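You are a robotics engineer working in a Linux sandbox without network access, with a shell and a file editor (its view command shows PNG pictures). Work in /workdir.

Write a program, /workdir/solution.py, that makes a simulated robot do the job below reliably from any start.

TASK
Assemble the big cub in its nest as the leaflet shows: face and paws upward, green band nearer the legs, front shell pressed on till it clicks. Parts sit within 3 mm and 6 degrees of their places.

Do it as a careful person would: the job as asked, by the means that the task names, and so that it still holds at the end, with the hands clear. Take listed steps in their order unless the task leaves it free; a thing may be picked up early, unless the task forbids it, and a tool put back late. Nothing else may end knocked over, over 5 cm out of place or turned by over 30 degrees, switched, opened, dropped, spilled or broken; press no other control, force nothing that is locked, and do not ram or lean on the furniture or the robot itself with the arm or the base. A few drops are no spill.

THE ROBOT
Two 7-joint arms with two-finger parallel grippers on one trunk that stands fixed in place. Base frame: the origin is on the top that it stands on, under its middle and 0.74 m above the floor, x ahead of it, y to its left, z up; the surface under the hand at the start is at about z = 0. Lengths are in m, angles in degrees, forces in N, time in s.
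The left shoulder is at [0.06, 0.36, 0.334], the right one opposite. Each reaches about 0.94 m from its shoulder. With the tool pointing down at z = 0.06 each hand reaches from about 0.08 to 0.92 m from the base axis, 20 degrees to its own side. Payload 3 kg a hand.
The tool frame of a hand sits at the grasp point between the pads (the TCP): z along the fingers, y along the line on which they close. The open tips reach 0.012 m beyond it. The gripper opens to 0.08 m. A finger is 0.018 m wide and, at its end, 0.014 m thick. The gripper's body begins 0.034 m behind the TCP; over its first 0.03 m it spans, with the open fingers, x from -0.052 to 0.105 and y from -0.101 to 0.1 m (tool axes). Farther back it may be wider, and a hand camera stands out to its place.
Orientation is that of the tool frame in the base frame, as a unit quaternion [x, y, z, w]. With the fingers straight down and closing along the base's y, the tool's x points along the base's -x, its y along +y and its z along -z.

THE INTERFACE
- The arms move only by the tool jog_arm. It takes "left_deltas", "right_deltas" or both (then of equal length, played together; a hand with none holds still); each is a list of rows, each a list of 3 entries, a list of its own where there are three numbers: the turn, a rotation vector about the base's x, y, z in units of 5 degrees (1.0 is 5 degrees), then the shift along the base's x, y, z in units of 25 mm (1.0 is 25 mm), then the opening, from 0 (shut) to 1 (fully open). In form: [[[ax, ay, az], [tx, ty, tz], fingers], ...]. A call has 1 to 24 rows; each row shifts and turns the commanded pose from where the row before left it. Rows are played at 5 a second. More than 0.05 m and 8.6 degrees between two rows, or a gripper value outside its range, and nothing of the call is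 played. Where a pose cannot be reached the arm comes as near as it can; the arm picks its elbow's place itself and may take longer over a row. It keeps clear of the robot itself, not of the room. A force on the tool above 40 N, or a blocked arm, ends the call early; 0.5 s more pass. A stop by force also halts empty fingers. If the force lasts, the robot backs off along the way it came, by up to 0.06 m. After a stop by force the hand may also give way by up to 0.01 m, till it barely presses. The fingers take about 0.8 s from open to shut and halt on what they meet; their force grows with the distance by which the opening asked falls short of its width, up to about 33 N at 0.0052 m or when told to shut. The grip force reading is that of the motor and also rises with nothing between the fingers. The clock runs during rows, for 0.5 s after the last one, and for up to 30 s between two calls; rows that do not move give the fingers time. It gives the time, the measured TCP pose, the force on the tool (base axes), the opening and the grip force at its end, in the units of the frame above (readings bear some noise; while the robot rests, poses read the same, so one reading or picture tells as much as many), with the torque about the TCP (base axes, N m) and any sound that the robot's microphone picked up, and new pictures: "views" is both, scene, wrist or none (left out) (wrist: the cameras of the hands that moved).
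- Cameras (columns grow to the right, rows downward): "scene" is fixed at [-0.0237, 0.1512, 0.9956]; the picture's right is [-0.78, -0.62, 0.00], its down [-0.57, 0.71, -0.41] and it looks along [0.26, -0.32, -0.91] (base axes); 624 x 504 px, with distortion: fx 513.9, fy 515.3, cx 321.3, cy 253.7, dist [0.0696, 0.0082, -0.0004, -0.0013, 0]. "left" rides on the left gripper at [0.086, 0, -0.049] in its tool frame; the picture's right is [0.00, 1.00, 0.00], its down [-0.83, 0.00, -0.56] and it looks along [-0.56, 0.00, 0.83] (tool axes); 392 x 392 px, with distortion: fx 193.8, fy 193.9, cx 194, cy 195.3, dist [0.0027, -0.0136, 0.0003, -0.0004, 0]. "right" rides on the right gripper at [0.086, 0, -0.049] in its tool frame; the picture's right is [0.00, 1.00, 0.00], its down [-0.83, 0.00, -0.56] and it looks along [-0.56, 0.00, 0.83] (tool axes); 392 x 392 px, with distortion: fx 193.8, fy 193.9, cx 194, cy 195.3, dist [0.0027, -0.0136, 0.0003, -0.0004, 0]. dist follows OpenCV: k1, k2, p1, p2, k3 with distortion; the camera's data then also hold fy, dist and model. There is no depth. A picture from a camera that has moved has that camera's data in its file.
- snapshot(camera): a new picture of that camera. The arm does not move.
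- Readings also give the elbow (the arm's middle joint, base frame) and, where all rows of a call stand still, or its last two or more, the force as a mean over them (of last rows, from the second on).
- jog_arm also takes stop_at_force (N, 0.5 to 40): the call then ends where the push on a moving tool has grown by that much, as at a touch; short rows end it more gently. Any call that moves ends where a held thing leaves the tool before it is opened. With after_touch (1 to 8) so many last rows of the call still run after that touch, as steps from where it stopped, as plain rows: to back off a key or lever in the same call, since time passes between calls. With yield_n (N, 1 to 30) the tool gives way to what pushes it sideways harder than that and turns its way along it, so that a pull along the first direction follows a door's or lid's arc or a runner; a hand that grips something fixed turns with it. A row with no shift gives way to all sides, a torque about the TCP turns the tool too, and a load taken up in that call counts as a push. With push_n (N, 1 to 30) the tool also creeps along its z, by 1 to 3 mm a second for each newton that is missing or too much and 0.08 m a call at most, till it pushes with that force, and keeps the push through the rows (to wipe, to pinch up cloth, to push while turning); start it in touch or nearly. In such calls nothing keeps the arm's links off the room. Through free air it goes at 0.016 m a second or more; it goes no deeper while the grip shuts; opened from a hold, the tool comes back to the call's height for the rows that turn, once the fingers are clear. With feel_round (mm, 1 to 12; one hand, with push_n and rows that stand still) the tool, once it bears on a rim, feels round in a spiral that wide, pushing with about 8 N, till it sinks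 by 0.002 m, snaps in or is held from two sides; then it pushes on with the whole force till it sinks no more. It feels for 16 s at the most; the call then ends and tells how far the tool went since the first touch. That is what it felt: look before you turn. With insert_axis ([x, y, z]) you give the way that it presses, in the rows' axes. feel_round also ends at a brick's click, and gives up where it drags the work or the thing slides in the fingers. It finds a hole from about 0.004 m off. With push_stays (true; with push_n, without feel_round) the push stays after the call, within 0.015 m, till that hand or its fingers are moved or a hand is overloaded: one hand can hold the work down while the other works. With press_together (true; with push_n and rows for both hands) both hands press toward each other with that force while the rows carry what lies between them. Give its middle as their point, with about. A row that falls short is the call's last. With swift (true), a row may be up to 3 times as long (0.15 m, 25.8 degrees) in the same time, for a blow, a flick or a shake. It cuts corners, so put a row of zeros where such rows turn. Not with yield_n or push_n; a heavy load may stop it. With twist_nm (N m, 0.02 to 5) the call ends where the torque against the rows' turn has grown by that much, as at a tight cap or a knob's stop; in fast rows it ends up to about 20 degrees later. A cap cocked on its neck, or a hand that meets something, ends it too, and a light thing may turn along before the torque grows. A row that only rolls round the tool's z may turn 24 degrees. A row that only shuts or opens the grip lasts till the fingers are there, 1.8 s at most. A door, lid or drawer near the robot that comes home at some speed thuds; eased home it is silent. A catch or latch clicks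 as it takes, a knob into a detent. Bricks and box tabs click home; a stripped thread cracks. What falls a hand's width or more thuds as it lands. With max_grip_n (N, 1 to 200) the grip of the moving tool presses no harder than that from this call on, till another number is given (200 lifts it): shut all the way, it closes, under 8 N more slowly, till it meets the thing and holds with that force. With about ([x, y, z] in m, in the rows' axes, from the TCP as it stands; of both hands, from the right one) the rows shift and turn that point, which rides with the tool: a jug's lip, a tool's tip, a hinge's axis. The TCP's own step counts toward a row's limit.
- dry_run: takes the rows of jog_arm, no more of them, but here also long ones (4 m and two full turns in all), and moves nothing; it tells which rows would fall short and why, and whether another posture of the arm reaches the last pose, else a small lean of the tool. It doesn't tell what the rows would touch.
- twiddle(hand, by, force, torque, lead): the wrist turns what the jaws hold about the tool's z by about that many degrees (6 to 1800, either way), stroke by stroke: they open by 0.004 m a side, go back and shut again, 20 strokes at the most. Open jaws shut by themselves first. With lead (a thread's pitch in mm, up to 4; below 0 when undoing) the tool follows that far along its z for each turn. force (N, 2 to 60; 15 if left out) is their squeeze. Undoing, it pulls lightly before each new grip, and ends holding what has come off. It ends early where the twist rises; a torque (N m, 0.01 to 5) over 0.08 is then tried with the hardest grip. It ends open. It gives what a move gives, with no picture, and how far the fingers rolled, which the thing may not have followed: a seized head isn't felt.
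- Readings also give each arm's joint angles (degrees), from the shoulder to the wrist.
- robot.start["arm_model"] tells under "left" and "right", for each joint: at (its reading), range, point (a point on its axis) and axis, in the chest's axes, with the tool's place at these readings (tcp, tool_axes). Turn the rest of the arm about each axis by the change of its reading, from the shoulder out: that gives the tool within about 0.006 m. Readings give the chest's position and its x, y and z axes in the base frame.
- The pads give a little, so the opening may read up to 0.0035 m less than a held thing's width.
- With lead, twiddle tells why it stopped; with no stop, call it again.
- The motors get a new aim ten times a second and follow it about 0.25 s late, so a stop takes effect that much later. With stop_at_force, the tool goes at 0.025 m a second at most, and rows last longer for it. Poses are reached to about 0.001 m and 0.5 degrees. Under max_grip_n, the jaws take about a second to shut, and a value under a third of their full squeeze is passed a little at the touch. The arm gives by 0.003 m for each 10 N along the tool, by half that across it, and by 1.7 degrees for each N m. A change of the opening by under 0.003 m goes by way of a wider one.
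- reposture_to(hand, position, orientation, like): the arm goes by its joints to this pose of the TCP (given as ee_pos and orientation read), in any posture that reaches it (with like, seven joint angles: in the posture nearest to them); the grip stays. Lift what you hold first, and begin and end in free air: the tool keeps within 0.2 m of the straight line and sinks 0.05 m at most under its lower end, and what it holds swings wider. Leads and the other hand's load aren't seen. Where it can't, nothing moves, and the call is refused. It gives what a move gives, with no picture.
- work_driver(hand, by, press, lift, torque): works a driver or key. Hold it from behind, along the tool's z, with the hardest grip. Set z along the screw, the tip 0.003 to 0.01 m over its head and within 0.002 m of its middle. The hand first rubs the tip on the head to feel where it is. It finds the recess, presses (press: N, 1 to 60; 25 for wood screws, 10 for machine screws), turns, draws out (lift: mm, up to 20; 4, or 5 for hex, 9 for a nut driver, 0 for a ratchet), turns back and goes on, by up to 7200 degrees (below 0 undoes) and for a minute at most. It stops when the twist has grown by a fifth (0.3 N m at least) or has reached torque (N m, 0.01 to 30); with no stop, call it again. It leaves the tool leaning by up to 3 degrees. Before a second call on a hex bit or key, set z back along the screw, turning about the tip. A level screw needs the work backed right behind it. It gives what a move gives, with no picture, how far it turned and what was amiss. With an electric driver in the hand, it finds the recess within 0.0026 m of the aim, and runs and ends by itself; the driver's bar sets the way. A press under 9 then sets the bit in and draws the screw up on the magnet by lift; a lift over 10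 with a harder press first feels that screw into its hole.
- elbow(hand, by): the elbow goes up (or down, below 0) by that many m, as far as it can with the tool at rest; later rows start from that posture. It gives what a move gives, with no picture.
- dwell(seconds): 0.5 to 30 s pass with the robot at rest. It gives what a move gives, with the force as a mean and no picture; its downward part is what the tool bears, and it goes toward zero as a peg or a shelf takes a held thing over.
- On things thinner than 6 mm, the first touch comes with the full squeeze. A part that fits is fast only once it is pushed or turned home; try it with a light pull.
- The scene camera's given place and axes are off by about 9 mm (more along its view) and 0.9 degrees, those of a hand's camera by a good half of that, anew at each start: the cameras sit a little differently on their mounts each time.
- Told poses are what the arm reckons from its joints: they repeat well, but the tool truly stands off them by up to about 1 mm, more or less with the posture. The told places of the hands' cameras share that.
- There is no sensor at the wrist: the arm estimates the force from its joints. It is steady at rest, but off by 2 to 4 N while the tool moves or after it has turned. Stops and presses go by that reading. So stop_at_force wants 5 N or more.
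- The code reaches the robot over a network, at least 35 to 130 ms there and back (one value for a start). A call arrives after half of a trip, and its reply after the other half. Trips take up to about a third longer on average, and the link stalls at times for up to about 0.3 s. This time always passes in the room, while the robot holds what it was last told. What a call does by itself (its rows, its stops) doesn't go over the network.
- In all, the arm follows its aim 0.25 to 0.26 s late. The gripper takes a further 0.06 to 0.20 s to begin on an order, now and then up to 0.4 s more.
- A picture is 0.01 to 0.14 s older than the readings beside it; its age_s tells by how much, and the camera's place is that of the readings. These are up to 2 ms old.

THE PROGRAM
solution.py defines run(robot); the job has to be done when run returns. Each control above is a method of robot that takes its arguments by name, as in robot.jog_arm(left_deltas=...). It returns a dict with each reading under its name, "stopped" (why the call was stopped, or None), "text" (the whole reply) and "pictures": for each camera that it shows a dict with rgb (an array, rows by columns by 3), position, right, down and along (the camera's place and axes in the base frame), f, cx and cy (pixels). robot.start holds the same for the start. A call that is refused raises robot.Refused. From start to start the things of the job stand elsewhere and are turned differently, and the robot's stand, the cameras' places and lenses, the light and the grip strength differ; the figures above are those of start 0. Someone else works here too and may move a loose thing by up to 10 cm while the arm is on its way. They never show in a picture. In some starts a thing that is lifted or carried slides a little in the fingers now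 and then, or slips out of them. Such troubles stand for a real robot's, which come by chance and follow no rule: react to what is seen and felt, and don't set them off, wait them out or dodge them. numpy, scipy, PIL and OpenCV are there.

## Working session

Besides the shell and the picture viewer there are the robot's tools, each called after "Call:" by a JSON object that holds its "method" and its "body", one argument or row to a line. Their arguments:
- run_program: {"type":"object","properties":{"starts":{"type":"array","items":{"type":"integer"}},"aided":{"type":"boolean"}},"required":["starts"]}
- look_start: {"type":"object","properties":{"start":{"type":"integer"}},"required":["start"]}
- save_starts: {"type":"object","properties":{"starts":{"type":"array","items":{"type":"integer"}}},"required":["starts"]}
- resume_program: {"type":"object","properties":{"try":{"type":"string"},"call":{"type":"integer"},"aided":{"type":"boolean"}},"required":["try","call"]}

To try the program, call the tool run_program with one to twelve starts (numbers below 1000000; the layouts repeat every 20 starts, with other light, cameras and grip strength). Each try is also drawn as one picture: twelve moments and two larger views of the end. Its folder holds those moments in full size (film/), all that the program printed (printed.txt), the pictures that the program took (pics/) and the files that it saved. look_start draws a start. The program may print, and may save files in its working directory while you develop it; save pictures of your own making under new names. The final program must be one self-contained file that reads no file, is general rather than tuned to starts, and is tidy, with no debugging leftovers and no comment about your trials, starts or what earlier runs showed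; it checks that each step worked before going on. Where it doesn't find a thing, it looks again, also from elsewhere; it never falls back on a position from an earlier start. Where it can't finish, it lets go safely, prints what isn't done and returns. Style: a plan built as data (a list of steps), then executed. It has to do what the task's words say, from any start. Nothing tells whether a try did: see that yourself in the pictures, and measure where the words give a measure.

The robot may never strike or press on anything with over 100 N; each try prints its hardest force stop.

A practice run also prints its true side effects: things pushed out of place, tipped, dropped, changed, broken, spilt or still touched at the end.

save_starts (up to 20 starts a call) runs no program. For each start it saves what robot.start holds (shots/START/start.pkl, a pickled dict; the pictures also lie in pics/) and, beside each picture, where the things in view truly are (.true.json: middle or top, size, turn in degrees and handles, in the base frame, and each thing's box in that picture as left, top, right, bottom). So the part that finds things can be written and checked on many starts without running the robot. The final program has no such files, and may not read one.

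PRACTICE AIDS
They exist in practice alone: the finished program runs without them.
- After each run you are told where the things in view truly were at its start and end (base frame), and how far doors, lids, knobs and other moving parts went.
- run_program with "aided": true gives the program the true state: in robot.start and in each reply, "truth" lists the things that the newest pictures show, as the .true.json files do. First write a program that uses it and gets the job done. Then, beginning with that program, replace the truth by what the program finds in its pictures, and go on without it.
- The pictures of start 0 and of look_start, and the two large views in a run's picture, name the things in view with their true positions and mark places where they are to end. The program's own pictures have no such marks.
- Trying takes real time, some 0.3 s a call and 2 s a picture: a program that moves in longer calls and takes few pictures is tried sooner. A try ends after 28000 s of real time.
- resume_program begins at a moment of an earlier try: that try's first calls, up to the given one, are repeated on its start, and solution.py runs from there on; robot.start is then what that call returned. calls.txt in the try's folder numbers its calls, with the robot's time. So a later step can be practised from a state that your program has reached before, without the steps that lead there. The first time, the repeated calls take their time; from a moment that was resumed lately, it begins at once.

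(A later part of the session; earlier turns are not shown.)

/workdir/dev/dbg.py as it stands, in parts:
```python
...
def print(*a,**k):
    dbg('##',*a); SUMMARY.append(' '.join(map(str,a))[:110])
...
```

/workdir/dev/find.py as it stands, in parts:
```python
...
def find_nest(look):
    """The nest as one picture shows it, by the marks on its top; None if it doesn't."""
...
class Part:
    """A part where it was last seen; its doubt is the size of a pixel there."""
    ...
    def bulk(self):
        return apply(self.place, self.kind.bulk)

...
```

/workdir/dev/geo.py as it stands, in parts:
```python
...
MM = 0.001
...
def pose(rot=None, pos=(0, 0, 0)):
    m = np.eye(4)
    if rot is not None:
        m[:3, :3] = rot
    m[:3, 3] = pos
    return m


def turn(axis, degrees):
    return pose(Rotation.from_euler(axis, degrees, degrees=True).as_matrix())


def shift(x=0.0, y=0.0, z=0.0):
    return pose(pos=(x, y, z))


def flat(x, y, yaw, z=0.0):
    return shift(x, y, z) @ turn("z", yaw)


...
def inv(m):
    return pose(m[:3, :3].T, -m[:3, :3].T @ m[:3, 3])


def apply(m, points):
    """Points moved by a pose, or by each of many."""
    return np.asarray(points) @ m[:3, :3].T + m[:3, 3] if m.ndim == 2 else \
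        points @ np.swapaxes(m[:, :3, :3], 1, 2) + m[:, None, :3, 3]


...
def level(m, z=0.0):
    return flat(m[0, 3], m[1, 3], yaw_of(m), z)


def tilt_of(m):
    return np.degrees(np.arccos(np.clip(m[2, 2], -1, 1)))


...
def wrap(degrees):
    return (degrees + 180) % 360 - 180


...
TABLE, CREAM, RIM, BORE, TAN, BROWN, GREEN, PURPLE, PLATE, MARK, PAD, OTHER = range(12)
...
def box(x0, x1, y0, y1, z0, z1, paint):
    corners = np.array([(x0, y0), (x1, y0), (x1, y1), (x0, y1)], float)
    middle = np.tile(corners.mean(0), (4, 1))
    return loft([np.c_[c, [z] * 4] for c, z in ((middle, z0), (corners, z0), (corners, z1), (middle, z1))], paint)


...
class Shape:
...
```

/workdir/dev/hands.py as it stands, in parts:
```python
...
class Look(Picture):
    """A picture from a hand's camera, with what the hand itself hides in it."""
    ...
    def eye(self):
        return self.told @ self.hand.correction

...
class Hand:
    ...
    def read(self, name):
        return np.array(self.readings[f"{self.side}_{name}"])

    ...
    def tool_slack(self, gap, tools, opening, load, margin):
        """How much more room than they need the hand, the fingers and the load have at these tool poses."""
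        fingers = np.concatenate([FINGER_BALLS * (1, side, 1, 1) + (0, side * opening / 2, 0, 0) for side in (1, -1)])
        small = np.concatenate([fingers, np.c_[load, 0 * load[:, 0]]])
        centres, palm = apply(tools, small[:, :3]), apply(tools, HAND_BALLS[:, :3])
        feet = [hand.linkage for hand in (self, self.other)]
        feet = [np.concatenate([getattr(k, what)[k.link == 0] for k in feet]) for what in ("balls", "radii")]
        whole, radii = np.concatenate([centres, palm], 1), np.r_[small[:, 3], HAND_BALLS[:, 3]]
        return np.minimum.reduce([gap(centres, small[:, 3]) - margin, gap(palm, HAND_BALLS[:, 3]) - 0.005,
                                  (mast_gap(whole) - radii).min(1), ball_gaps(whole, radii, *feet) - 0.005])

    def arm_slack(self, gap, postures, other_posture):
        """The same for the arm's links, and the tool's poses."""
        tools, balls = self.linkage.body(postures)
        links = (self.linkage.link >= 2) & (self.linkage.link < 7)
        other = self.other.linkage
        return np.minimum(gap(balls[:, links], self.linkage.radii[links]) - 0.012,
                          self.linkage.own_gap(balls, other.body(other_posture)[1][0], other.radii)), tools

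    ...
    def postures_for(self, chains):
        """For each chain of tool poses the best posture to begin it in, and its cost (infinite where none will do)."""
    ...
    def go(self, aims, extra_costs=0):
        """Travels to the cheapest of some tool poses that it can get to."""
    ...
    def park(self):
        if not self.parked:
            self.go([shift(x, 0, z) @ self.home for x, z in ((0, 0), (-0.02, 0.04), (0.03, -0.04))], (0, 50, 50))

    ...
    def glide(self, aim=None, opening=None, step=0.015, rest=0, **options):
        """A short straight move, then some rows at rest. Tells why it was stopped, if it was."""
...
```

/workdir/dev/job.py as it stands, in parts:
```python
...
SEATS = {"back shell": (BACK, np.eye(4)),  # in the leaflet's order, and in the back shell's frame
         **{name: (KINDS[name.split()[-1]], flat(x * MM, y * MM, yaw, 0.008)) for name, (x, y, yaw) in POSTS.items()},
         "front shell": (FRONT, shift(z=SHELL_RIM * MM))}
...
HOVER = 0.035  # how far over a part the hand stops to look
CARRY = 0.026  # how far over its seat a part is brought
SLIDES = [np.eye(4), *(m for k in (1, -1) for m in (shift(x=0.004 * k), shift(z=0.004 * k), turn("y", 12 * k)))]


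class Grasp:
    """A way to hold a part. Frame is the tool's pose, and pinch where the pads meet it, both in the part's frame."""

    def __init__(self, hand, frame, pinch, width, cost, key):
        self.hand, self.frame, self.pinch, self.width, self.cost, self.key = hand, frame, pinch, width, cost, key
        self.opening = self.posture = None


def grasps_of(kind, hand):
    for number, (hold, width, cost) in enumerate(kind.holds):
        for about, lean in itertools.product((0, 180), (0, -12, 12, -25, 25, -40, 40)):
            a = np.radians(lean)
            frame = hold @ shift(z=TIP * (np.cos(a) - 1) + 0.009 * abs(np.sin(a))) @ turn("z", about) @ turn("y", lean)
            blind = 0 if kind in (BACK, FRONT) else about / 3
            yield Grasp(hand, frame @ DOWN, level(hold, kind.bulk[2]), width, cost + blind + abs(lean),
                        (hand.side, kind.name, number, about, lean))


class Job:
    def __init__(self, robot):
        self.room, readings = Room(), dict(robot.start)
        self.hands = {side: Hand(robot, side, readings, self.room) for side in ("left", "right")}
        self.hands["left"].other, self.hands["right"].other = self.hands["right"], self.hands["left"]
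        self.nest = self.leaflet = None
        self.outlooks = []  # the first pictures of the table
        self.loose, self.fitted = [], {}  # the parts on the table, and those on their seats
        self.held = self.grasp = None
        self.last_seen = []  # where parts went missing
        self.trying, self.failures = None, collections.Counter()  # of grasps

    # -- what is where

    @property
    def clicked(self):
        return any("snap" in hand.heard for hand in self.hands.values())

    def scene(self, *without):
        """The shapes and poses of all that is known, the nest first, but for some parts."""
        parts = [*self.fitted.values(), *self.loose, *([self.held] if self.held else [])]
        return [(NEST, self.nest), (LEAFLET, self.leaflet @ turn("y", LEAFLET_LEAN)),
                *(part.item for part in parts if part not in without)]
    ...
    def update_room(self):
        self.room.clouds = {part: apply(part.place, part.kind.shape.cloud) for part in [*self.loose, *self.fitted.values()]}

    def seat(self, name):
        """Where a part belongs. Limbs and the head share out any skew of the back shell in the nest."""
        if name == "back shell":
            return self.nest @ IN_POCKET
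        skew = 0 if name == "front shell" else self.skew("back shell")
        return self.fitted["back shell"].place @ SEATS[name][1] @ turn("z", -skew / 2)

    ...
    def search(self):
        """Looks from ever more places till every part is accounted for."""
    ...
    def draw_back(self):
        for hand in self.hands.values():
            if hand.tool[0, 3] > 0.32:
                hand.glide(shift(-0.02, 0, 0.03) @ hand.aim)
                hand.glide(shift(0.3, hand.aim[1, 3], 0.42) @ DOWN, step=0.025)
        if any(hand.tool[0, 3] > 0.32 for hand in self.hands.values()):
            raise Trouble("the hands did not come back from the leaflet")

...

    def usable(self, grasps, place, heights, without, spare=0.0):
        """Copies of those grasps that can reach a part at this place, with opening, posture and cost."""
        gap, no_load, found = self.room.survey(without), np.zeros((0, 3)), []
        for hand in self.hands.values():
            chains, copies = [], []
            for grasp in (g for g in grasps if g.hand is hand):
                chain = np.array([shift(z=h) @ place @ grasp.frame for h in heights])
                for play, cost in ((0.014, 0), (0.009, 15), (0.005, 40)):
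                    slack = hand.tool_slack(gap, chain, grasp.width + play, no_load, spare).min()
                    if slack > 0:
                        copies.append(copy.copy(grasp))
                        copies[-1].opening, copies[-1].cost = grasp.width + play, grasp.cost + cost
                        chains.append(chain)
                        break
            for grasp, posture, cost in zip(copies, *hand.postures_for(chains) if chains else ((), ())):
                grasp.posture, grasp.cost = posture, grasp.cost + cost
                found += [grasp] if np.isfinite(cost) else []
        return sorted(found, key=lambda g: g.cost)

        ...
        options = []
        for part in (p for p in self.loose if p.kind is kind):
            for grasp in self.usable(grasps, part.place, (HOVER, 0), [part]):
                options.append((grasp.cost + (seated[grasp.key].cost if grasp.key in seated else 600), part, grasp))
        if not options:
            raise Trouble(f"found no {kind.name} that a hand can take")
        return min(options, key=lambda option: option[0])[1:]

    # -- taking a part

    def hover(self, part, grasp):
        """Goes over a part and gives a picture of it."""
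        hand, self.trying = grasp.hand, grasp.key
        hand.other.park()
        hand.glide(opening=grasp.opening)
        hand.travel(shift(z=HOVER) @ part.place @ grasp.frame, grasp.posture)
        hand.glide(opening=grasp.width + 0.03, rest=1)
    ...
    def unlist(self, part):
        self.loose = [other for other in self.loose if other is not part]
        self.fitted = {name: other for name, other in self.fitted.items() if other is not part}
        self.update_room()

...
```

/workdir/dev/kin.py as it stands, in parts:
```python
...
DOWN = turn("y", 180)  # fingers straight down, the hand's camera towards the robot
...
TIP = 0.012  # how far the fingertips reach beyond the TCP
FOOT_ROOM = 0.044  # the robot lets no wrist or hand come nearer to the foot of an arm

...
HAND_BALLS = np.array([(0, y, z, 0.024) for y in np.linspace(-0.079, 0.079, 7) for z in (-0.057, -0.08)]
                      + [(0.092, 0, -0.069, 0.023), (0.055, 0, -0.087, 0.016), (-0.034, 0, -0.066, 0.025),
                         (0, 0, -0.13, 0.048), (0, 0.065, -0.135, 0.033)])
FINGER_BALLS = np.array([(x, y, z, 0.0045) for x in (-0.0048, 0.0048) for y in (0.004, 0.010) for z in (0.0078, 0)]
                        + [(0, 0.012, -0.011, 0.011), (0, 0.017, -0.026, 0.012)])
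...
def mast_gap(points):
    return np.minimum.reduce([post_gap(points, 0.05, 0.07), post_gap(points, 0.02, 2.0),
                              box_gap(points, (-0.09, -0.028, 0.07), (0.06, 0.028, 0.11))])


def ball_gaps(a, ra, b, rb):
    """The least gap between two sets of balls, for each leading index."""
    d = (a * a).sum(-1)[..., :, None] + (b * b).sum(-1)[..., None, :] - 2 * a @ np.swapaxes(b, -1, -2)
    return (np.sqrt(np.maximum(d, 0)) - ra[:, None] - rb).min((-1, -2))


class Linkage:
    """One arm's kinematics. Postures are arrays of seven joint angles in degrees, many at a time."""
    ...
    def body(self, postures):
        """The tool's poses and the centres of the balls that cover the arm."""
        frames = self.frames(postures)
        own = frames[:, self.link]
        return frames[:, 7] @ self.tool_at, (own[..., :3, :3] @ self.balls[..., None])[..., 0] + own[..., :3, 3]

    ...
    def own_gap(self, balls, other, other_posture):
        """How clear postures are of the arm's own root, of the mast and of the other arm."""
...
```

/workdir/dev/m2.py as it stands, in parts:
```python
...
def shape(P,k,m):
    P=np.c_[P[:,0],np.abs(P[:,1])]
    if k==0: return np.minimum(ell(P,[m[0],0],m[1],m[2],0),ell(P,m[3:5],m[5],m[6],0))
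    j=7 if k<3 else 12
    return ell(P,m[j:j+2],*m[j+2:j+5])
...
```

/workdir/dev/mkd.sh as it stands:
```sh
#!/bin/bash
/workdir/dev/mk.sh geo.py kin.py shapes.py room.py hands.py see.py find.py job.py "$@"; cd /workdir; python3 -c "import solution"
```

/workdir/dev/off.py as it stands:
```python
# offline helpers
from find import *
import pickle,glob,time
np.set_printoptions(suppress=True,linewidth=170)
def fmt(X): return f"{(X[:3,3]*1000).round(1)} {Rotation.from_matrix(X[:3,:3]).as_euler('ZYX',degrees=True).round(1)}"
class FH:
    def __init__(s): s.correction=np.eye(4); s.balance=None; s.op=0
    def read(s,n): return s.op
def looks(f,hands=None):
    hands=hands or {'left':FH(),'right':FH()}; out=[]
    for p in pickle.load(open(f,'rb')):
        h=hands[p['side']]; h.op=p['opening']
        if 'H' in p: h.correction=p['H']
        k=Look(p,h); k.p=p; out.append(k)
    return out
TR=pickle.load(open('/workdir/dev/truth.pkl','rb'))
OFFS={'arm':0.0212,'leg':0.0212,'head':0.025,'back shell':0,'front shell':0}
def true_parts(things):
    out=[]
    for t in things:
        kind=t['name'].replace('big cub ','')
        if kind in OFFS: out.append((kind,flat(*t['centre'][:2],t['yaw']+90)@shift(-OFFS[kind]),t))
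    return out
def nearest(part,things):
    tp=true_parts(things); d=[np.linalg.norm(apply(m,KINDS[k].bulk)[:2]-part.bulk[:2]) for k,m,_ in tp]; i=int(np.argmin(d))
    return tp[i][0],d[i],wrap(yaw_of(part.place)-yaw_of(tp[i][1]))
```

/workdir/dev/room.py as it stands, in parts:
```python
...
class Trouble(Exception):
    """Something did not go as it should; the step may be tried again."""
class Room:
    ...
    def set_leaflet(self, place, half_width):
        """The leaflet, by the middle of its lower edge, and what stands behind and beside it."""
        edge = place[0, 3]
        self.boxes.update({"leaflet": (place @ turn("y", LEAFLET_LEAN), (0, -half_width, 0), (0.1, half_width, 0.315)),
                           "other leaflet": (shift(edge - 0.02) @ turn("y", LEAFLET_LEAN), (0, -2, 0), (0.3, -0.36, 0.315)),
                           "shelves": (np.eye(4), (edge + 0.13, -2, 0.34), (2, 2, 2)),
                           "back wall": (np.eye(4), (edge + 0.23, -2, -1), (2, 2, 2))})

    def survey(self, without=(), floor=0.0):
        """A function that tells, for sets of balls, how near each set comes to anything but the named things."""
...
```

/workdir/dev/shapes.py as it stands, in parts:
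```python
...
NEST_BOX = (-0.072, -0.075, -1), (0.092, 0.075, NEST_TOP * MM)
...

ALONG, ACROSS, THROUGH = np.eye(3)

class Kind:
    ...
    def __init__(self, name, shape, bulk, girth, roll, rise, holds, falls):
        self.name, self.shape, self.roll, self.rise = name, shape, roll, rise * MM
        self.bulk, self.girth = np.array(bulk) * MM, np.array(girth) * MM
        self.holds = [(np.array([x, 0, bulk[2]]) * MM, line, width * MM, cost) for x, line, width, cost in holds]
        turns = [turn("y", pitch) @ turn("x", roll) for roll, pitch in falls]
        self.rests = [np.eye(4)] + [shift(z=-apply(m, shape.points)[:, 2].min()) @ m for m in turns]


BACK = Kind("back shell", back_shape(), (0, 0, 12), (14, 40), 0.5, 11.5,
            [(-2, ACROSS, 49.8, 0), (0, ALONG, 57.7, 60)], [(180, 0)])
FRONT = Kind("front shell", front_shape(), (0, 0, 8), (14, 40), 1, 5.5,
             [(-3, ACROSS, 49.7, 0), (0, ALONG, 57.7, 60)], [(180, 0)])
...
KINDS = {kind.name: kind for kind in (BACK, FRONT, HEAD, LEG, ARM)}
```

```bash
cd /workdir/dev; python3 - <<'E'
s=open('kin.py').read()
s=s.replace("FOOT_ROOM = 0.044","FOOT_ROOM = 0.045")
open('kin.py','w').write(s)
s=open('hands.py').read()
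s=s.replace('''        feet = [hand.linkage for hand in (self, self.other)]
        feet = [np.concatenate([getattr(k, what)[k.link == 0] for k in feet]) for what in ("balls", "radii")]
''','''        feet = np.concatenate([self.linkage.foot, self.other.linkage.foot])
''')
s=s.replace('''                                  (mast_gap(whole) - radii).min(1), ball_gaps(whole, radii, *feet) - 0.005])''','''                                  (mast_gap(whole) - radii).min(1),
                                  ball_gaps(whole, radii, feet[:, :3], feet[:, 3]) - FOOT_ROOM])''')
s=s.replace('''        other = self.other.linkage
''','')
s=s.replace("self.linkage.own_gap(balls, other.body(other_posture)[1][0], other.radii)), tools","self.linkage.own_gap(balls, self.other.linkage, other_posture)), tools")
open('hands.py','w').write(s)

s=open('job.py').read()
a=s.index("class Grasp:"); b=s.index("class Job:")
s=s[:a]+'''class Grasp:
    """A way to hold a part. Frame is the tool's pose, and pinch where the pads meet it, both in the part's frame."""

    def __init__(self, hand, frame, pinch, width, cost, key):
        self.hand, self.frame, self.pinch, self.width, self.cost, self.key = hand, frame, pinch, width, cost, key
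        self.opening = self.posture = None
        self.seats = False  # whether the part can go to its seat in this grasp

    def varied(self, **changes):
        other = copy.copy(self)
        vars(other).update(changes)
        return other


def tips_below(lean):
    """How far the fingertips reach below the TCP of a leaning hand."""
    return TIP * np.cos(np.radians(lean)) + 0.009 * abs(np.sin(np.radians(lean)))


def grasps_of(part, hand, skews=(0,)):
    """The ways to take a part from above, as it lies."""
    kind = part.kind
    for number, (point, line, width, cost) in enumerate(kind.holds):
        x, y, slope = part.place[:3, :3] @ line
        middle = apply(part.place, point)
        pinch = pose(np.stack([np.cross(line, THROUGH) + line[2] * ALONG, line, THROUGH - line[2] * (ACROSS + THROUGH)], 1), point)
        for about, lean, skew in itertools.product((0, 180), LEANS, skews) if abs(slope) < 0.6 else ():
            over = tips_below(lean) - TIP + kind.rise * (1 - np.cos(np.radians(lean)))
            tool = flat(*middle[:2], np.degrees(np.arctan2(-x, y)) + about + skew, middle[2] + over)
            tool = tool @ turn("y", lean) @ shift(z=kind.rise) @ DOWN
            blind = 0 if kind in (BACK, FRONT) else about / 3
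            yield Grasp(hand, inv(part.place) @ tool, pinch, width,
                        cost + blind + abs(lean) + 200 * abs(slope) + 5 * abs(skew),
                        (hand.side, kind.name, number, about, lean, skew))


def poises(shape, grasp):
    """Poses in which a held part may be let go over the table, each with a cost: best is upright, with no fall."""
    for lean in range(-50, 81, 10):
        tool = turn("y", lean) @ DOWN
        place = tool @ inv(grasp.frame)
        needs = (-apply(place, shape.sketch)[:, 2].min(), tips_below(lean) + 0.0013,
                 (HAND_BALLS[:, 3] + 0.006 - apply(tool, HAND_BALLS[:, :3])[:, 2]).max())
        tilt, fall = tilt_of(place), max(needs) - needs[0]
        yield shift(z=max(needs)) @ place, 2 * tilt + 8 * max(tilt - 22, 0) + 6000 * fall


'''+s[b:]
s=s.replace("SLIDES = [","LEANS = range(-30, 51, 10)  # of a hand that takes a part; its camera goes down with the lower ones\nSLIDES = [")
a=s.index("    def usable("); b=s.index("    # -- taking a part")
s=s[:a]+'''    def usable(self, grasps, place, height, without=(), spare=0.0):
        """Those grasps that can come down from a height to a part at this place, with opening, posture and cost."""
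        gap, no_load, found = self.room.survey(without), np.zeros((0, 3)), []
        for hand in self.hands.values():
            chains, clear = [], []
            for grasp in (g for g in grasps if g.hand is hand):
                chain = np.array([shift(z=h) @ place @ grasp.frame for h in (height, 0)])
                for play, cost in ((0.014, 0), (0.009, 15), (0.005, 40)):
                    if hand.tool_slack(gap, chain, grasp.width + play, no_load, spare).min() > 0:
                        clear.append(grasp.varied(opening=grasp.width + play, cost=grasp.cost + cost))
                        chains.append(chain)
                        break
            found += [grasp.varied(posture=posture, cost=grasp.cost + cost) for grasp, posture, cost
                      in zip(clear, *hand.postures_for(chains) if chains else ((), ())) if np.isfinite(cost)]
        return found

    def cheapest(self, grasps, *visits):
        """The best of some grasps that is usable for all these visits, as for the last; None if there is none."""
        grasps = [grasp.varied(cost=grasp.cost + 70 * self.failures[grasp.key]) for grasp in grasps]
        grasps, found = sorted(grasps, key=lambda g: g.cost), []
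        for first in range(0, len(grasps), 16):
            batch = grasps[first:first + 16]
            if any(grasp.cost < batch[0].cost + 50 * len(visits) for grasp in found):
                break
            for visit in visits:
                batch = self.usable(batch, *visit)
            found += batch
        return min(found, key=lambda g: g.cost, default=None)

    def direct_grasp(self, part, name):
        """The best grasp that takes a part to its seat."""
        grasps = [grasp.varied(seats=True) for hand in self.hands.values() for grasp in grasps_of(part, hand)
                  if grasp.frame[2, 2] < -0.6 and abs(grasp.frame[2, 1]) < 0.15 and self.failures[grasp.key] < 3]
        return self.cheapest(grasps, (self.seat(name), CARRY), (part.place, HOVER, [part]))

    def any_grasp(self, part):
        """The best grasp to take a part elsewhere, and to turn it upright if it is not."""
        grasps = [grasp.varied(cost=grasp.cost + min(cost for _, cost in poises(part.kind.shape, grasp)))
                  for hand in self.hands.values() for grasp in grasps_of(part, hand)]
        return self.cheapest(grasps, (part.place, HOVER, [part]))

    def choose(self, name):
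        """The loose part for a seat and the grasp to take it by."""
        kind = SEATS[name][0]
        for way in (lambda part: self.direct_grasp(part, name), self.any_grasp):
            options = [(part, grasp) for part in self.loose if part.kind is kind and (grasp := way(part))]
            if options:
                return min(options, key=lambda option: option[1].cost)
        raise Trouble(f"found no {kind.name} that a hand can take")

'''+s[b:]
open('job.py','w').write(s)
E
cat > t10.py <<'E'
# offline: grasp feasibility for all layouts with true places
from off import *
from job import *
import sys
class FR:
    def __init__(s,n): s.start=pickle.load(open(f'../shots/{n}/start.pkl','rb'))
def setup(n):
    j=Job(FR(n)); th=TR[n]
    ne=[t for t in th if 'nest' in t['name']]; le=[t for t in th if t['name']=='big cub leaflet'][0]
    return j,ne,le
if __name__=='__main__':
  for n in range(20):
    j,ne,le=setup(n); print(n,ne,le,len(true_parts(TR[n])))
    if n>1: break
E
python3 t10.py; python3 -V; grep -h "=== cal left" ../runs/01[678]*/out.txt | cut -c1-200 | head -3; ls ../runs/014_start0 ../runs/015_start10; cat t3.py; ls ../shots/0 ../shots/0/pics
```

```text
0 [] {'name': 'big cub leaflet', 'centre': [0.554, -0.072, 0.133], 'size': [0.42, 0.193, 0.265], 'yaw': -88.0, 'tilt': 0, 'foot_top_z': [0.0, 0.265], 'box': [-15, 43, 254, 338]} 7
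1 [] {'name': 'big cub leaflet', 'centre': [0.519, 0.067, 0.133], 'size': [0.42, 0.193, 0.265], 'yaw': -89.0, 'tilt': 0, 'foot_top_z': [0.0, 0.265], 'box': [-15, 60, 269, 361]} 7
2 [] {'name': 'big cub leaflet', 'centre': [0.548, -0.095, 0.133], 'size': [0.42, 0.193, 0.265], 'yaw': -83.0, 'tilt': 0, 'foot_top_z': [0.0, 0.265], 'box': [-18, 44, 167, 285]} 6
Python 3.13.15
../runs/014_start0:
calls.txt
film
film.png
log.pkl
pics
printed.txt
solution.py

../runs/015_start10:
calls.txt
film
film.png
log.pkl
pics
printed.txt
solution.py
from off import *
import sys
for f in sorted(glob.glob('../runs/01[45]_start*/log.pkl')):
    n=int(f.split('start')[1].split('/')[0]); ks=looks(f)
    L=find_leaflet(ks); known=[(LEAFLET,L@turn('y',32))]
    N=[x for x in map(find_nest,ks) if x is not None]; known+=[(NEST,level(x)) for x in N[:1]]
    print(n,len(N),end=': ')
    for k in ks:
        t=time.time(); ps=Finder(k,known,lambda p:0).parts()
        for p in ps:
            kind,d,dy=nearest(p,k.p['truth'])
            bad=kind!=p.kind.name or d>0.025 or abs(dy)>10
            print(('!!' if bad else '')+p.kind.name[:4]+(f'[{kind[:4]} {d*1000:.0f} {dy:.0f} {p.doubt*1000:.1f}]' if bad else ''),end=' ')
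        print(round(time.time()-t,1),end=' | ')
    print()
../shots/0:
pics
start.pkl

../shots/0/pics:
000_left.json
000_left.png
000_left.true.json
000_right.json
000_right.png
000_right.true.json
000_scene.json
000_scene.png
000_scene.true.json
```

```bash
cd /workdir/dev; python3 - <<'E'
s=open('shapes.py').read()
s=s.replace("ALONG, ACROSS, THROUGH = np.eye(3)",'ALONG, ACROSS, THROUGH = turn("z", 90), np.eye(4), turn("x", 90)  # frames whose y is the line on which pads close')
s=s.replace("self.holds = [(np.array([x, 0, bulk[2]]) * MM, line, width * MM, cost) for x, line, width, cost in holds]","self.holds = [(shift(x * MM, 0, self.bulk[2]) @ line, width * MM, cost) for x, line, width, cost in holds]")
open('shapes.py','w').write(s)
s=open('job.py').read()
a=s.index("    for number, (point, line"); b=s.index("        for about, lean, skew")
s=s[:a]+'''    for number, (pinch, width, cost) in enumerate(kind.holds):
        (x, y, slope), middle = (part.place @ pinch)[:3, 1], (part.place @ pinch)[:3, 3]
'''+s[b:]
open('job.py','w').write(s)
E
cat > mklay.py <<'E'
from off import *
out={}
for n in range(20):
    nest=None
    for f in sorted(glob.glob(f'../runs/01[4-8]_start{n}/log.pkl'))[::-1]:
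        L=pickle.load(open(f,'rb'))
        if L[-1].get('nest') is not None: nest=L[-1]['nest']; break
        N=[x for x in map(find_nest,looks(f)[:3]) if x is not None]
        if N: nest=level(N[0]); break
    if nest is None:
        st=pickle.load(open(f'../shots/{n}/start.pkl','rb')); k=Look(st['pictures']['scene'],FH()); k.fingers=[(Shape([box(0,1,0,1,0,1,OTHER)]),shift(0.3,0,0))]
        x=find_nest(k); nest=None if x is None else level(x)
    le=[t for t in TR[n] if t['name']=='big cub leaflet'][0]
    leaf=flat(*le['centre'][:2],le['yaw']+90)@shift(-0.0965)
    things=list(TR[n])
    for f in sorted(glob.glob(f'../runs/01[4-8]_start{n}/log.pkl'))[:1]:
        for p in pickle.load(open(f,'rb'))[:4]:
            for t in p['truth'] or ():
                if not any(t['name']==u['name'] and np.linalg.norm(np.subtract(t['centre'],u['centre']))<0.01 for u in things): things.append(t)
    out[n]=(nest,leaf,[(k,m) for k,m,_ in true_parts(things)]); print(n,None if nest is None else fmt(nest),fmt(leaf),len(out[n][2]))
pickle.dump(out,open('lay.pkl','wb'))
E
python3 mklay.py; python3 - <<'E'
import pickle
for n in (1,2,3):
    L=pickle.load(open(f'/workdir/runs/017_start{n}/log.pkl','rb')); print(L[-1]['leaflet'][:3,3])
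E
```

```text
0 [289.5 -19.1  -0.5] [0. 0. 0.] [457.6 -75.4   0. ] [2. 0. 0.] 7
1 [241.3  29.8  -0.3] [0. 0. 0.] [422.5  65.3   0. ] [1. 0. 0.] 7
2 [291.3 -19.6  -0.4] [0.1 0.  0. ] [ 452.2 -106.8    0. ] [7. 0. 0.] 7
3 [289.9  29.6  -0.5] [-0.  0. -0.] [461.3  -2.6   0. ] [-11.   0.   0.] 7
4 [239.6  31.4  -0.7] [0.1 0.  0. ] [390.5  91.7   0. ] [-1.  0.  0.] 7
5 [238.4  31.4  -0.1] [-0.1  0.   0. ] [411.  133.1   0. ] [-6.  0.  0.] 7
6 [239.2  30.6  -0.4] [0. 0. 0.] [416.4  82.4   0. ] [-8.  0.  0.] 7
7 [289.8  80.3  -0.7] [0.1 0.  0. ] [453.9 -22.6   0. ] [-5.  0.  0.] 7
8 [291.1 -19.4  -0.3] [0.1 0.  0. ] [436.2  65.8   0. ] [-7.  0.  0.] 7
9 [289.6  81.7  -0.3] [-0.1  0.   0. ] [478.5 108.7   0. ] [-1.  0.  0.] 7
10 [291.  -20.4  -0. ] [0.1 0.  0. ] [479.   11.9   0. ] [6. 0. 0.] 7
11 [290.4  79.9  -0.6] [-0.  0.  0.] [460.6 133.1   0. ] [-3.  0.  0.] 7
12 [288.1 134.2   0. ] [0.1 0.  0. ] [465.6 180.6   0. ] [2. 0. 0.] 7
13 [237.2  78.6   0. ] [-0.3  0.   0. ] [429.2   7.8   0. ] [-7.  0.  0.] 7
14 [287.4  42.    0. ] [-0.4  0.   0. ] [464.7  16.7   0. ] [-4.  0.  0.] 6
15 [136.9 -19.9   0. ] [-0.5  0.   0. ] [305.9 -90.4   0. ] [5. 0. 0.] 7
16 [246.4  32.9   0. ] [-0.4  0.   0. ] [418.6 -65.9   0. ] [-3.  0.  0.] 7
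17 [231.8  26.    0. ] [-0.3  0.   0. ] [433.  -29.2   0. ] [-10.   0.   0.] 7
18 [241.6  24.1   0. ] [-0.4  0.   0. ] [433.6  17.6   0. ] [2. 0. 0.] 7
19 [296.1  68.1   0. ] [-0.4  0.   0. ] [446.5 125.3   0. ] [1. 0. 0.] 7
[0.423 0.07  0.   ]
[ 0.451 -0.11   0.   ]
[ 0.461 -0.006  0.   ]
```

```bash
cd /workdir/dev; cat > t10.py <<'E'
# offline: grasp feasibility for all layouts with true places
from off import *
from job import *
import sys
LAY=pickle.load(open('lay.pkl','rb'))
class FR:
    def __init__(s,n): s.start=pickle.load(open(f'../shots/{n}/start.pkl','rb'))
def setup(n):
    j=Job(FR(n)); j.nest,j.leaflet,parts=LAY[n]
    for h in j.hands.values(): h.readings[h.side+'_joint angles']=h.home_posture
    j.room.set_leaflet(j.leaflet@shift(-0.003),0.215); j.room.boxes['nest']=(j.nest,*NEST_BOX); j.room.boxes.pop('parts not seen yet')
    j.room.boxes["lugs"] = (j.nest, (-0.013, -0.098, -1), (0.013, 0.098, 0.007))
    j.loose=[Part(KINDS[k],m) for k,m in parts]; j.update_room(); return j
if __name__=='__main__':
  for n in map(int,sys.argv[1:]):
    j=setup(n); t=time.time(); s=f'{n}: '
    for name in SEATS:
        try:
            part,g=j.choose(name); s+=f"{name[0]}{name.split()[-1][0]} {g.key[0][0]}{g.key[2]},{g.key[3]},{g.key[4]} {g.cost:.0f}{'' if g.seats else ' ASIDE '+str((part.bulk[:2]*1000).astype(int))} | "
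        except Trouble as e:
            ps=[p for p in j.loose if p.kind is SEATS[name][0]]
            s+=f"{name} NONE {[fmt(p.place) for p in ps]} | "; part=ps[0] if ps else Part(SEATS[name][0],np.eye(4))
        j.unlist(part); part.place=j.seat(name); j.fitted[name]=part; j.update_room()
    print(s,round(time.time()-t),flush=True)
E
export OMP_NUM_THREADS=1 OPENBLAS_NUM_THREADS=1; (python3 t10.py 0 1 2 3 4 5 6 7 8 9 > /tmp/a.txt 2>&1 &  python3 t10.py 10 11 12 13 14 15 16 17 18 19 > /tmp/b.txt 2>&1; wait); cat /tmp/a.txt /tmp/b.txt
```

```text
0: bs r0,180,0 7 | ll l0,0,0 8 | rl r0,0,0 9 | la r0,0,0 5 | right arm NONE ['[ 124.6 -230.     0. ] [-97.   0.   0.]'] | hh l0,0,0 6 | fs l0,0,0 5 |  8
1: bs r0,0,0 6 | ll l0,0,0 8 | rl l0,0,0 7 | la r0,0,20 30 | ra l0,0,-20 45 | hh r0,0,0 35 | fs l0,0,0 6 |  6
2: bs r0,180,0 26 | ll l0,0,0 7 | rl l0,0,0 15 | la r0,0,0 47 | ra l1,0,0 46 | hh r0,0,0 7 | fs l0,180,-20 42 |  5
3: bs r0,180,0 28 | ll l0,0,0 7 | rl l0,0,10 26 | la l0,0,0 15 | ra l0,0,10 22 | hh r0,0,0 7 | fs l0,0,0 5 |  5
4: bs r0,0,10 43 | ll l0,0,0 9 | rl l0,0,0 7 | la l0,0,0 21 | right arm NONE ['[337.5 -70.3   0. ] [157.   0.   0.]'] | head NONE ['[121.2  34.8   0. ] [-114.    0.    0.]'] | fs r0,0,0 6 |  8
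5: bs r0,0,40 86 | ll l0,0,0 8 | rl l0,0,0 9 | la l0,0,-30 113 | ra l2,0,0 35 ASIDE [ 218 -236] | head NONE ['[223.3 363.7   0. ] [153.   0.   0.]'] | fs r0,0,0 7 |  7
6: bs r0,180,0 7 | ll l0,0,0 34 | rl l2,0,30 70 | la l0,0,0 20 | ra l0,0,-10 84 | hh r0,0,0 6 | fs r0,0,0 6 |  5
7: bs r0,0,0 7 | ll r0,0,0 7 | rl l0,0,0 6 | la l0,0,0 12 | ra l0,0,0 46 | head NONE ['[253.5 369.7   0. ] [-120.    0.    0.]'] | fs l0,0,0 5 |  4
8: bs r0,0,0 6 | ll l0,0,0 7 | rl l0,0,0 10 | la l0,0,0 18 | right arm NONE ['[ 102.6 -213.8    0. ] [-108.    0.    0.]'] | hh l0,0,0 49 | fs l0,0,0 5 |  6
9: bs r0,0,0 6 | ll r0,0,0 6 | rl l0,0,0 6 | la r0,0,0 6 | ra l0,0,0 6 | hh r0,0,0 15 | fs r0,0,0 6 |  4
10: bs r0,0,0 6 | ll r0,0,0 6 | rl l0,0,0 7 | la l0,0,0 18 | ra l0,0,-20 68 | hh r0,0,0 6 | fs l0,180,0 6 |  5
11: bs r0,0,0 38 | ll r0,0,0 14 | right leg NONE ['[404.5 -28.5   0. ] [105.   0.   0.]'] | la r0,0,0 6 | ra r0,0,10 48 | hh l0,0,0 13 | fs l0,180,0 6 |  8
12: bs r1,180,-10 103 | ll r0,0,0 6 | rl r0,0,0 7 | la l0,0,0 18 | ra l2,0,10 48 ASIDE [401  62] | hh r0,0,0 8 | fs r0,0,0 6 |  8
13: bs r1,0,-10 100 | ll r0,0,0 15 | rl l0,0,0 20 | la l0,0,0 23 | ra l0,0,10 19 | hh r0,180,-10 143 | fs r0,0,0 6 |  6
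14: bs r0,180,30 76 | ll l0,0,0 7 | rl l0,0,0 14 | la l2,0,10 47 ASIDE [ 394 -111] | right arm NONE [] | hh l0,0,0 12 | fs l0,0,0 5 |  5
15: bs l0,180,-20 76 | ll l0,0,-20 98 | rl l2,0,30 128 | la l0,0,0 82 | ra l0,180,-10 136 | hh r0,0,30 113 | fs r0,180,0 47 |  4
16: bs l0,180,-20 51 | ll l0,0,0 8 | rl l0,0,0 6 | la r0,0,0 6 | ra l0,0,0 5 | hh l0,0,-10 88 | fs r0,0,0 7 |  4
17: bs r0,0,0 6 | ll l0,0,0 8 | rl l0,0,0 7 | la l0,0,-20 53 | ra l2,0,0 89 ASIDE [121  27] | head NONE ['[ 67.3 227.9   0. ] [-9.  0.  0.]'] | fs r0,0,0 6 |  7
18: bs r1,0,0 109 | ll l0,0,0 9 | rl l0,0,10 34 | la r0,0,0 8 | ra l0,0,0 6 | hh l0,0,0 5 | fs l0,0,0 6 |  5
19: bs r1,0,-10 83 | ll r0,0,0 6 | rl l0,0,0 6 | la l0,0,0 27 | ra l0,0,-10 19 | hh r0,0,0 36 | fs r0,180,0 7 |  5
```

```bash
cd /workdir/dev; cat > e15.py <<'E'
def run(robot):
    global OUT
    OUT=open('out.txt','w')
    j=Job(robot); j.draw_back(); L,R=j.hands['left'],j.hands['right']
    L.park(); R.park(); out=[]
    L.go([flat(0.22,-0.15,0,0.12)@DOWN]); L.glide(opening=0.03,rest=2)
    base=np.array([0.06,-0.36,0])
    for ang in (0,30,60,80):
      for z in (0.015,0.05):
        for yaw,lean in ((0,0),(0,30),(0,50),(90,0),(180,0),(180,-30),(45,0)):
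            # yaw 0: camera towards the base
            u=np.array([np.cos(np.radians(ang)),np.sin(np.radians(ang)),0])
            yy=wrap(ang+yaw+(180 if yaw==0 and lean==0 and 0 else 0))
            T=lambda r:flat(*(base+u*r)[:2],yy,z)@turn('y',lean)@DOWN
            first=T(0.24 if yaw in(90,45) or (yaw==0 and lean==0) else 0.19); r0=np.linalg.norm(first[:2,3]-base[:2])
            spin=Rotation.from_matrix(first[:3,:3]@L.aim[:3,:3].T).as_rotvec(degrees=True)
            rows=[[(spin/5).tolist(),((first[:3,3]-L.aim[:3,3])/0.025).tolist(),0.375]]+[[[0,0,0],(-u*0.005/0.025).tolist(),0.375]]*23
            try: t=robot.dry_run(left_deltas=rows)['text']
            except robot.Refused as e: t='REF '+str(e)
            out.append((ang,z,yaw,lean,r0,first,t))
    pickle.dump(out,open('probe.pkl','wb'))
    builtins.print(out[0][-1][:900])
E
./mkd.sh dbg.py e15.py
```

```text
(no output)
```

Call:
{"method": "run_program", "body": {
  "starts": [9],
  "aided": true
}}

```text
start 9: the program ran to its end; ended at 24 s after 67 calls; force stops 0; side effects: none; picture: runs/021_start9/film.png
truly, at the start (base frame, m): back shell middle [0.265, 0.204, 0.014], turned -78.0 degrees; big cub arm middle [0.406, 0.01, 0.009], turned -139.0 degrees; big cub arm middle [0.394, -0.098, 0.009], turned 93.0 degrees; big cub leg middle [0.237, -0.058, 0.014], turned -148.0 degrees; big cub leg middle [0.315, -0.062, 0.014], turned -52.0 degrees; big cub head middle [0.181, 0.189, 0.018], turned 164.0 degrees; front shell middle [0.354, 0.222, 0.009], turned -104.0 degrees; big cub leaflet middle [0.575, 0.107, 0.133], turned -91.0 degrees; top plate middle [0.345, -0.395, 0.007], turned -87.0 degrees
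truly, at the end (base frame, m): big cub arm middle [0.406, 0.01, 0.009], turned -139.0 degrees; big cub arm middle [0.394, -0.098, 0.009], turned 93.0 degrees; big cub leg middle [0.315, -0.062, 0.014], turned -52.0 degrees; front shell middle [0.354, 0.222, 0.009], turned -104.0 degrees; cavity insert middle [0.255, -0.387, 0.011], turned -96.0 degrees; top plate middle [0.345, -0.395, 0.007], turned -87.0 degrees; cavity insert middle [0.255, -0.455, 0.011], turned -82.0 degrees; big cub leaflet middle [0.575, 0.107, 0.133], turned -91.0 degrees
left hand would fall short: row 8, 9, 10, 11, 12, 13, 14, 15, 16, 17, 18, 19, 20, 21, 22, 23, 24 (row 8: the arm would meet the robot's body; short by 0.006 m and 0.0 degrees; no clear posture reaches the last pose from here)
```

```bash
cd /workdir/dev; cat > t11.py <<'E'
from off import *
import re
out=pickle.load(open('../runs/021_start9/probe.pkl','rb'))
st=pickle.load(open('../shots/9/start.pkl','rb')); o=Linkage(st,'right'); print(o.foot.round(3))
B=np.r_[HAND_BALLS,np.concatenate([FINGER_BALLS*(1,s,1,1)+(0,s*0.015,0,0) for s in(1,-1)])]
for ang,z,yaw,lean,r0,first,t in out:
    m=re.search(r'\(row (\d+): (.*?); short by ([\d.]+)',t)
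    if not m: print(ang,z,yaw,lean,t[:60]); continue
    r=r0-0.005*(int(m[1])-1)+float(m[3]); u=np.array([np.cos(np.radians(ang)),np.sin(np.radians(ang)),0])
    T=shift(*(u*(r-r0)))@first; P=apply(T,B[:,:3]); 
    d=(np.linalg.norm(P[:,None]-o.foot[:,:3],axis=2)-B[:,3:]-o.foot[:,3])*1000
    rad=np.linalg.norm(P[:,:2]-(0.06,-0.36),axis=1)-B[:,3]; i=rad[:19].argmin(); k=19+rad[19:].argmin()
    print(ang,z,yaw,lean,'row',m[1],m[2][-14:],m[3],f'r {r*1000:.0f} gap hand {d[:19].min():.0f} fing {d[19:].min():.0f} | rad hand {rad[i]*1000:.0f} z {P[i,2]*1000:.0f} #{i} fing {rad[k]*1000:.0f}')
E
python3 t11.py
```

```text
[[ 0.06  -0.36   0.04   0.076]
 [ 0.01  -0.36   0.02   0.088]
 [-0.03  -0.36   0.02   0.07 ]
 [ 0.06  -0.36   0.12   0.064]]
0 0.015 0 0 row 8 e robot's body 0.006 r 211 gap hand 28 fing 125 | rad hand 96 z 84 #14 fing 201
0 0.015 0 30 row 8 e robot's body 0.007 r 162 gap hand 30 fing 77 | rad hand 94 z 121 #14 fing 151
0 0.015 0 50 row 1 m is stretched 0.012 r 202 gap hand 109 fing 115 | rad hand 173 z 130 #14 fing 189
0 0.015 90 0 row 1  the other arm 0.07 r 310 gap hand 133 fing 190 | rad hand 207 z 72 #12 fing 266
0 0.015 180 0 row 9 e robot's body 0.004 r 154 gap hand 26 fing 69 | rad hand 95 z 81 #16 fing 145
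0 0.015 180 -30 row 15 e robot's body 0.005 r 125 gap hand 37 fing 42 | rad hand 104 z 89 #16 fing 114
0 0.015 45 0 row 9  the other arm 0.003 r 203 gap hand 60 fing 94 | rad hand 130 z 84 #14 fing 170
0 0.05 0 0 row 8 e robot's body 0.006 r 211 gap hand 32 fing 127 | rad hand 96 z 119 #14 fing 201
0 0.05 0 30 row 8 e robot's body 0.006 r 161 gap hand 34 fing 74 | rad hand 93 z 156 #14 fing 150
0 0.05 0 50 row 1 m is stretched 0.007 r 197 gap hand 109 fing 109 | rad hand 168 z 165 #14 fing 184
0 0.05 90 0 row 1  the other arm 0.074 r 314 gap hand 144 fing 196 | rad hand 211 z 107 #12 fing 270
0 0.05 180 0 row 9 e robot's body 0.004 r 154 gap hand 31 fing 70 | rad hand 95 z 116 #16 fing 145
0 0.05 180 -30 row 15 e robot's body 0.005 r 125 gap hand 40 fing 38 | rad hand 104 z 124 #16 fing 114
0 0.05 45 0 row 10  the other arm 0.005 r 200 gap hand 63 fing 94 | rad hand 127 z 119 #14 fing 167
30 0.015 0 0 row 7 e robot's body 0.004 r 214 gap hand 31 fing 129 | rad hand 99 z 84 #14 fing 204
30 0.015 0 30 row 7 e robot's body 0.004 r 164 gap hand 32 fing 79 | rad hand 96 z 121 #14 fing 153
30 0.015 0 50 row 14 e robot's body 0.003 r 128 gap hand 35 fing 43 | rad hand 99 z 130 #14 fing 116
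30 0.015 90 0 row 1 e robot's body 0.048 r 288 gap hand 112 fing 168 | rad hand 185 z 72 #12 fing 244
30 0.015 180 0 row 9 e robot's body 0.007 r 157 gap hand 29 fing 72 | rad hand 98 z 81 #16 fing 148
30 0.015 180 -30 row 15 e robot's body 0.007 r 127 gap hand 39 fing 44 | rad hand 106 z 89 #16 fing 116
30 0.015 45 0 row 4 e robot's body 0.005 r 230 gap hand 84 fing 121 | rad hand 154 z 84 #14 fing 197
30 0.05 0 0 row 7 e robot's body 0.004 r 214 gap hand 35 fing 130 | rad hand 99 z 119 #14 fing 204
30 0.05 0 30 row 7 e robot's body 0.003 r 163 gap hand 36 fing 76 | rad hand 95 z 156 #14 fing 152
30 0.05 0 50 row 16 e robot's body 0.004 r 119 gap hand 34 fing 32 | rad hand 90 z 165 #14 fing 107
30 0.05 90 0 row 1  the other arm 0.043 r 283 gap hand 115 fing 166 | rad hand 180 z 107 #12 fing 239
30 0.05 180 0 row 9 e robot's body 0.007 r 157 gap hand 34 fing 73 | rad hand 98 z 116 #16 fing 148
30 0.05 180 -30 row 15 e robot's body 0.007 r 127 gap hand 42 fing 40 | rad hand 106 z 124 #16 fing 116
30 0.05 45 0 row 3  the other arm 0.006 r 236 gap hand 96 fing 130 | rad hand 160 z 119 #14 fing 203
60 0.015 0 0 row 7 e robot's body 0.004 r 214 gap hand 31 fing 129 | rad hand 99 z 84 #14 fing 204
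60 0.015 0 30 row 7 e robot's body 0.005 r 165 gap hand 33 fing 81 | rad hand 97 z 121 #14 fing 154
60 0.015 0 50 row 14 e robot's body 0.004 r 129 gap hand 36 fing 44 | rad hand 100 z 130 #14 fing 117
60 0.015 90 0 row 1 e robot's body 0.053 r 293 gap hand 117 fing 173 | rad hand 190 z 72 #12 fing 249
60 0.015 180 0 row 9 e robot's body 0.007 r 157 gap hand 29 fing 72 | rad hand 98 z 81 #16 fing 148
60 0.015 180 -30 row 15 e robot's body 0.007 r 127 gap hand 39 fing 44 | rad hand 106 z 89 #16 fing 116
60 0.015 45 0 row 1 e robot's body 0.028 r 268 gap hand 119 fing 159 | rad hand 190 z 84 #14 fing 234
60 0.05 0 0 row 7 e robot's body 0.004 r 214 gap hand 35 fing 130 | rad hand 99 z 119 #14 fing 204
60 0.05 0 30 row 7 e robot's body 0.004 r 164 gap hand 37 fing 77 | rad hand 96 z 156 #14 fing 153
60 0.05 0 50 row 16 e robot's body 0.004 r 119 gap hand 35 fing 32 | rad hand 90 z 165 #14 fing 107
60 0.05 90 0 row 1 e robot's body 0.038 r 278 gap hand 110 fing 161 | rad hand 175 z 107 #12 fing 234
60 0.05 180 0 row 9  the other arm 0.007 r 157 gap hand 34 fing 73 | rad hand 98 z 116 #16 fing 148
60 0.05 180 -30 row 15 e robot's body 0.007 r 127 gap hand 42 fing 40 | rad hand 106 z 124 #16 fing 116
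60 0.05 45 0 row 1 e robot's body 0.021 r 261 gap hand 120 fing 154 | rad hand 183 z 119 #14 fing 227
80 0.015 0 0 row 1 e robot's body 0.028 r 268 gap hand 83 fing 178 | rad hand 153 z 84 #14 fing 258
80 0.015 0 30 row 7  the other arm 0.004 r 164 gap hand 32 fing 74 | rad hand 96 z 121 #14 fing 153
80 0.015 0 50 row 15 e robot's body 0.007 r 127 gap hand 34 fing 37 | rad hand 98 z 130 #14 fing 115
80 0.015 90 0 row 1 e robot's body 0.089 r 329 gap hand 152 fing 209 | rad hand 226 z 72 #12 fing 285
80 0.015 180 0 row 9 e robot's body 0.006 r 156 gap hand 28 fing 67 | rad hand 97 z 81 #16 fing 147
80 0.015 180 -30 row 15 e robot's body 0.006 r 126 gap hand 38 fing 37 | rad hand 105 z 89 #16 fing 115
80 0.015 45 0 row 1 e robot's body 0.066 r 306 gap hand 152 fing 194 | rad hand 227 z 84 #14 fing 272
80 0.05 0 0 row 1 e robot's body 0.027 r 267 gap hand 88 fing 181 | rad hand 152 z 119 #14 fing 257
80 0.05 0 30 row 4  the other arm 0.005 r 180 gap hand 53 fing 92 | rad hand 112 z 156 #14 fing 168
80 0.05 0 50 row 16 e robot's body 0.003 r 118 gap hand 34 fing 31 | rad hand 89 z 165 #14 fing 106
80 0.05 90 0 row 1 e robot's body 0.078 r 318 gap hand 148 fing 200 | rad hand 215 z 107 #12 fing 274
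80 0.05 180 0 row 5  the other arm 0.007 r 177 gap hand 54 fing 92 | rad hand 118 z 116 #16 fing 168
80 0.05 180 -30 row 15 e robot's body 0.006 r 126 gap hand 41 fing 39 | rad hand 105 z 124 #16 fing 115
80 0.05 45 0 row 1 e robot's body 0.058 r 298 gap hand 154 fing 191 | rad hand 219 z 119 #14 fing 264
```

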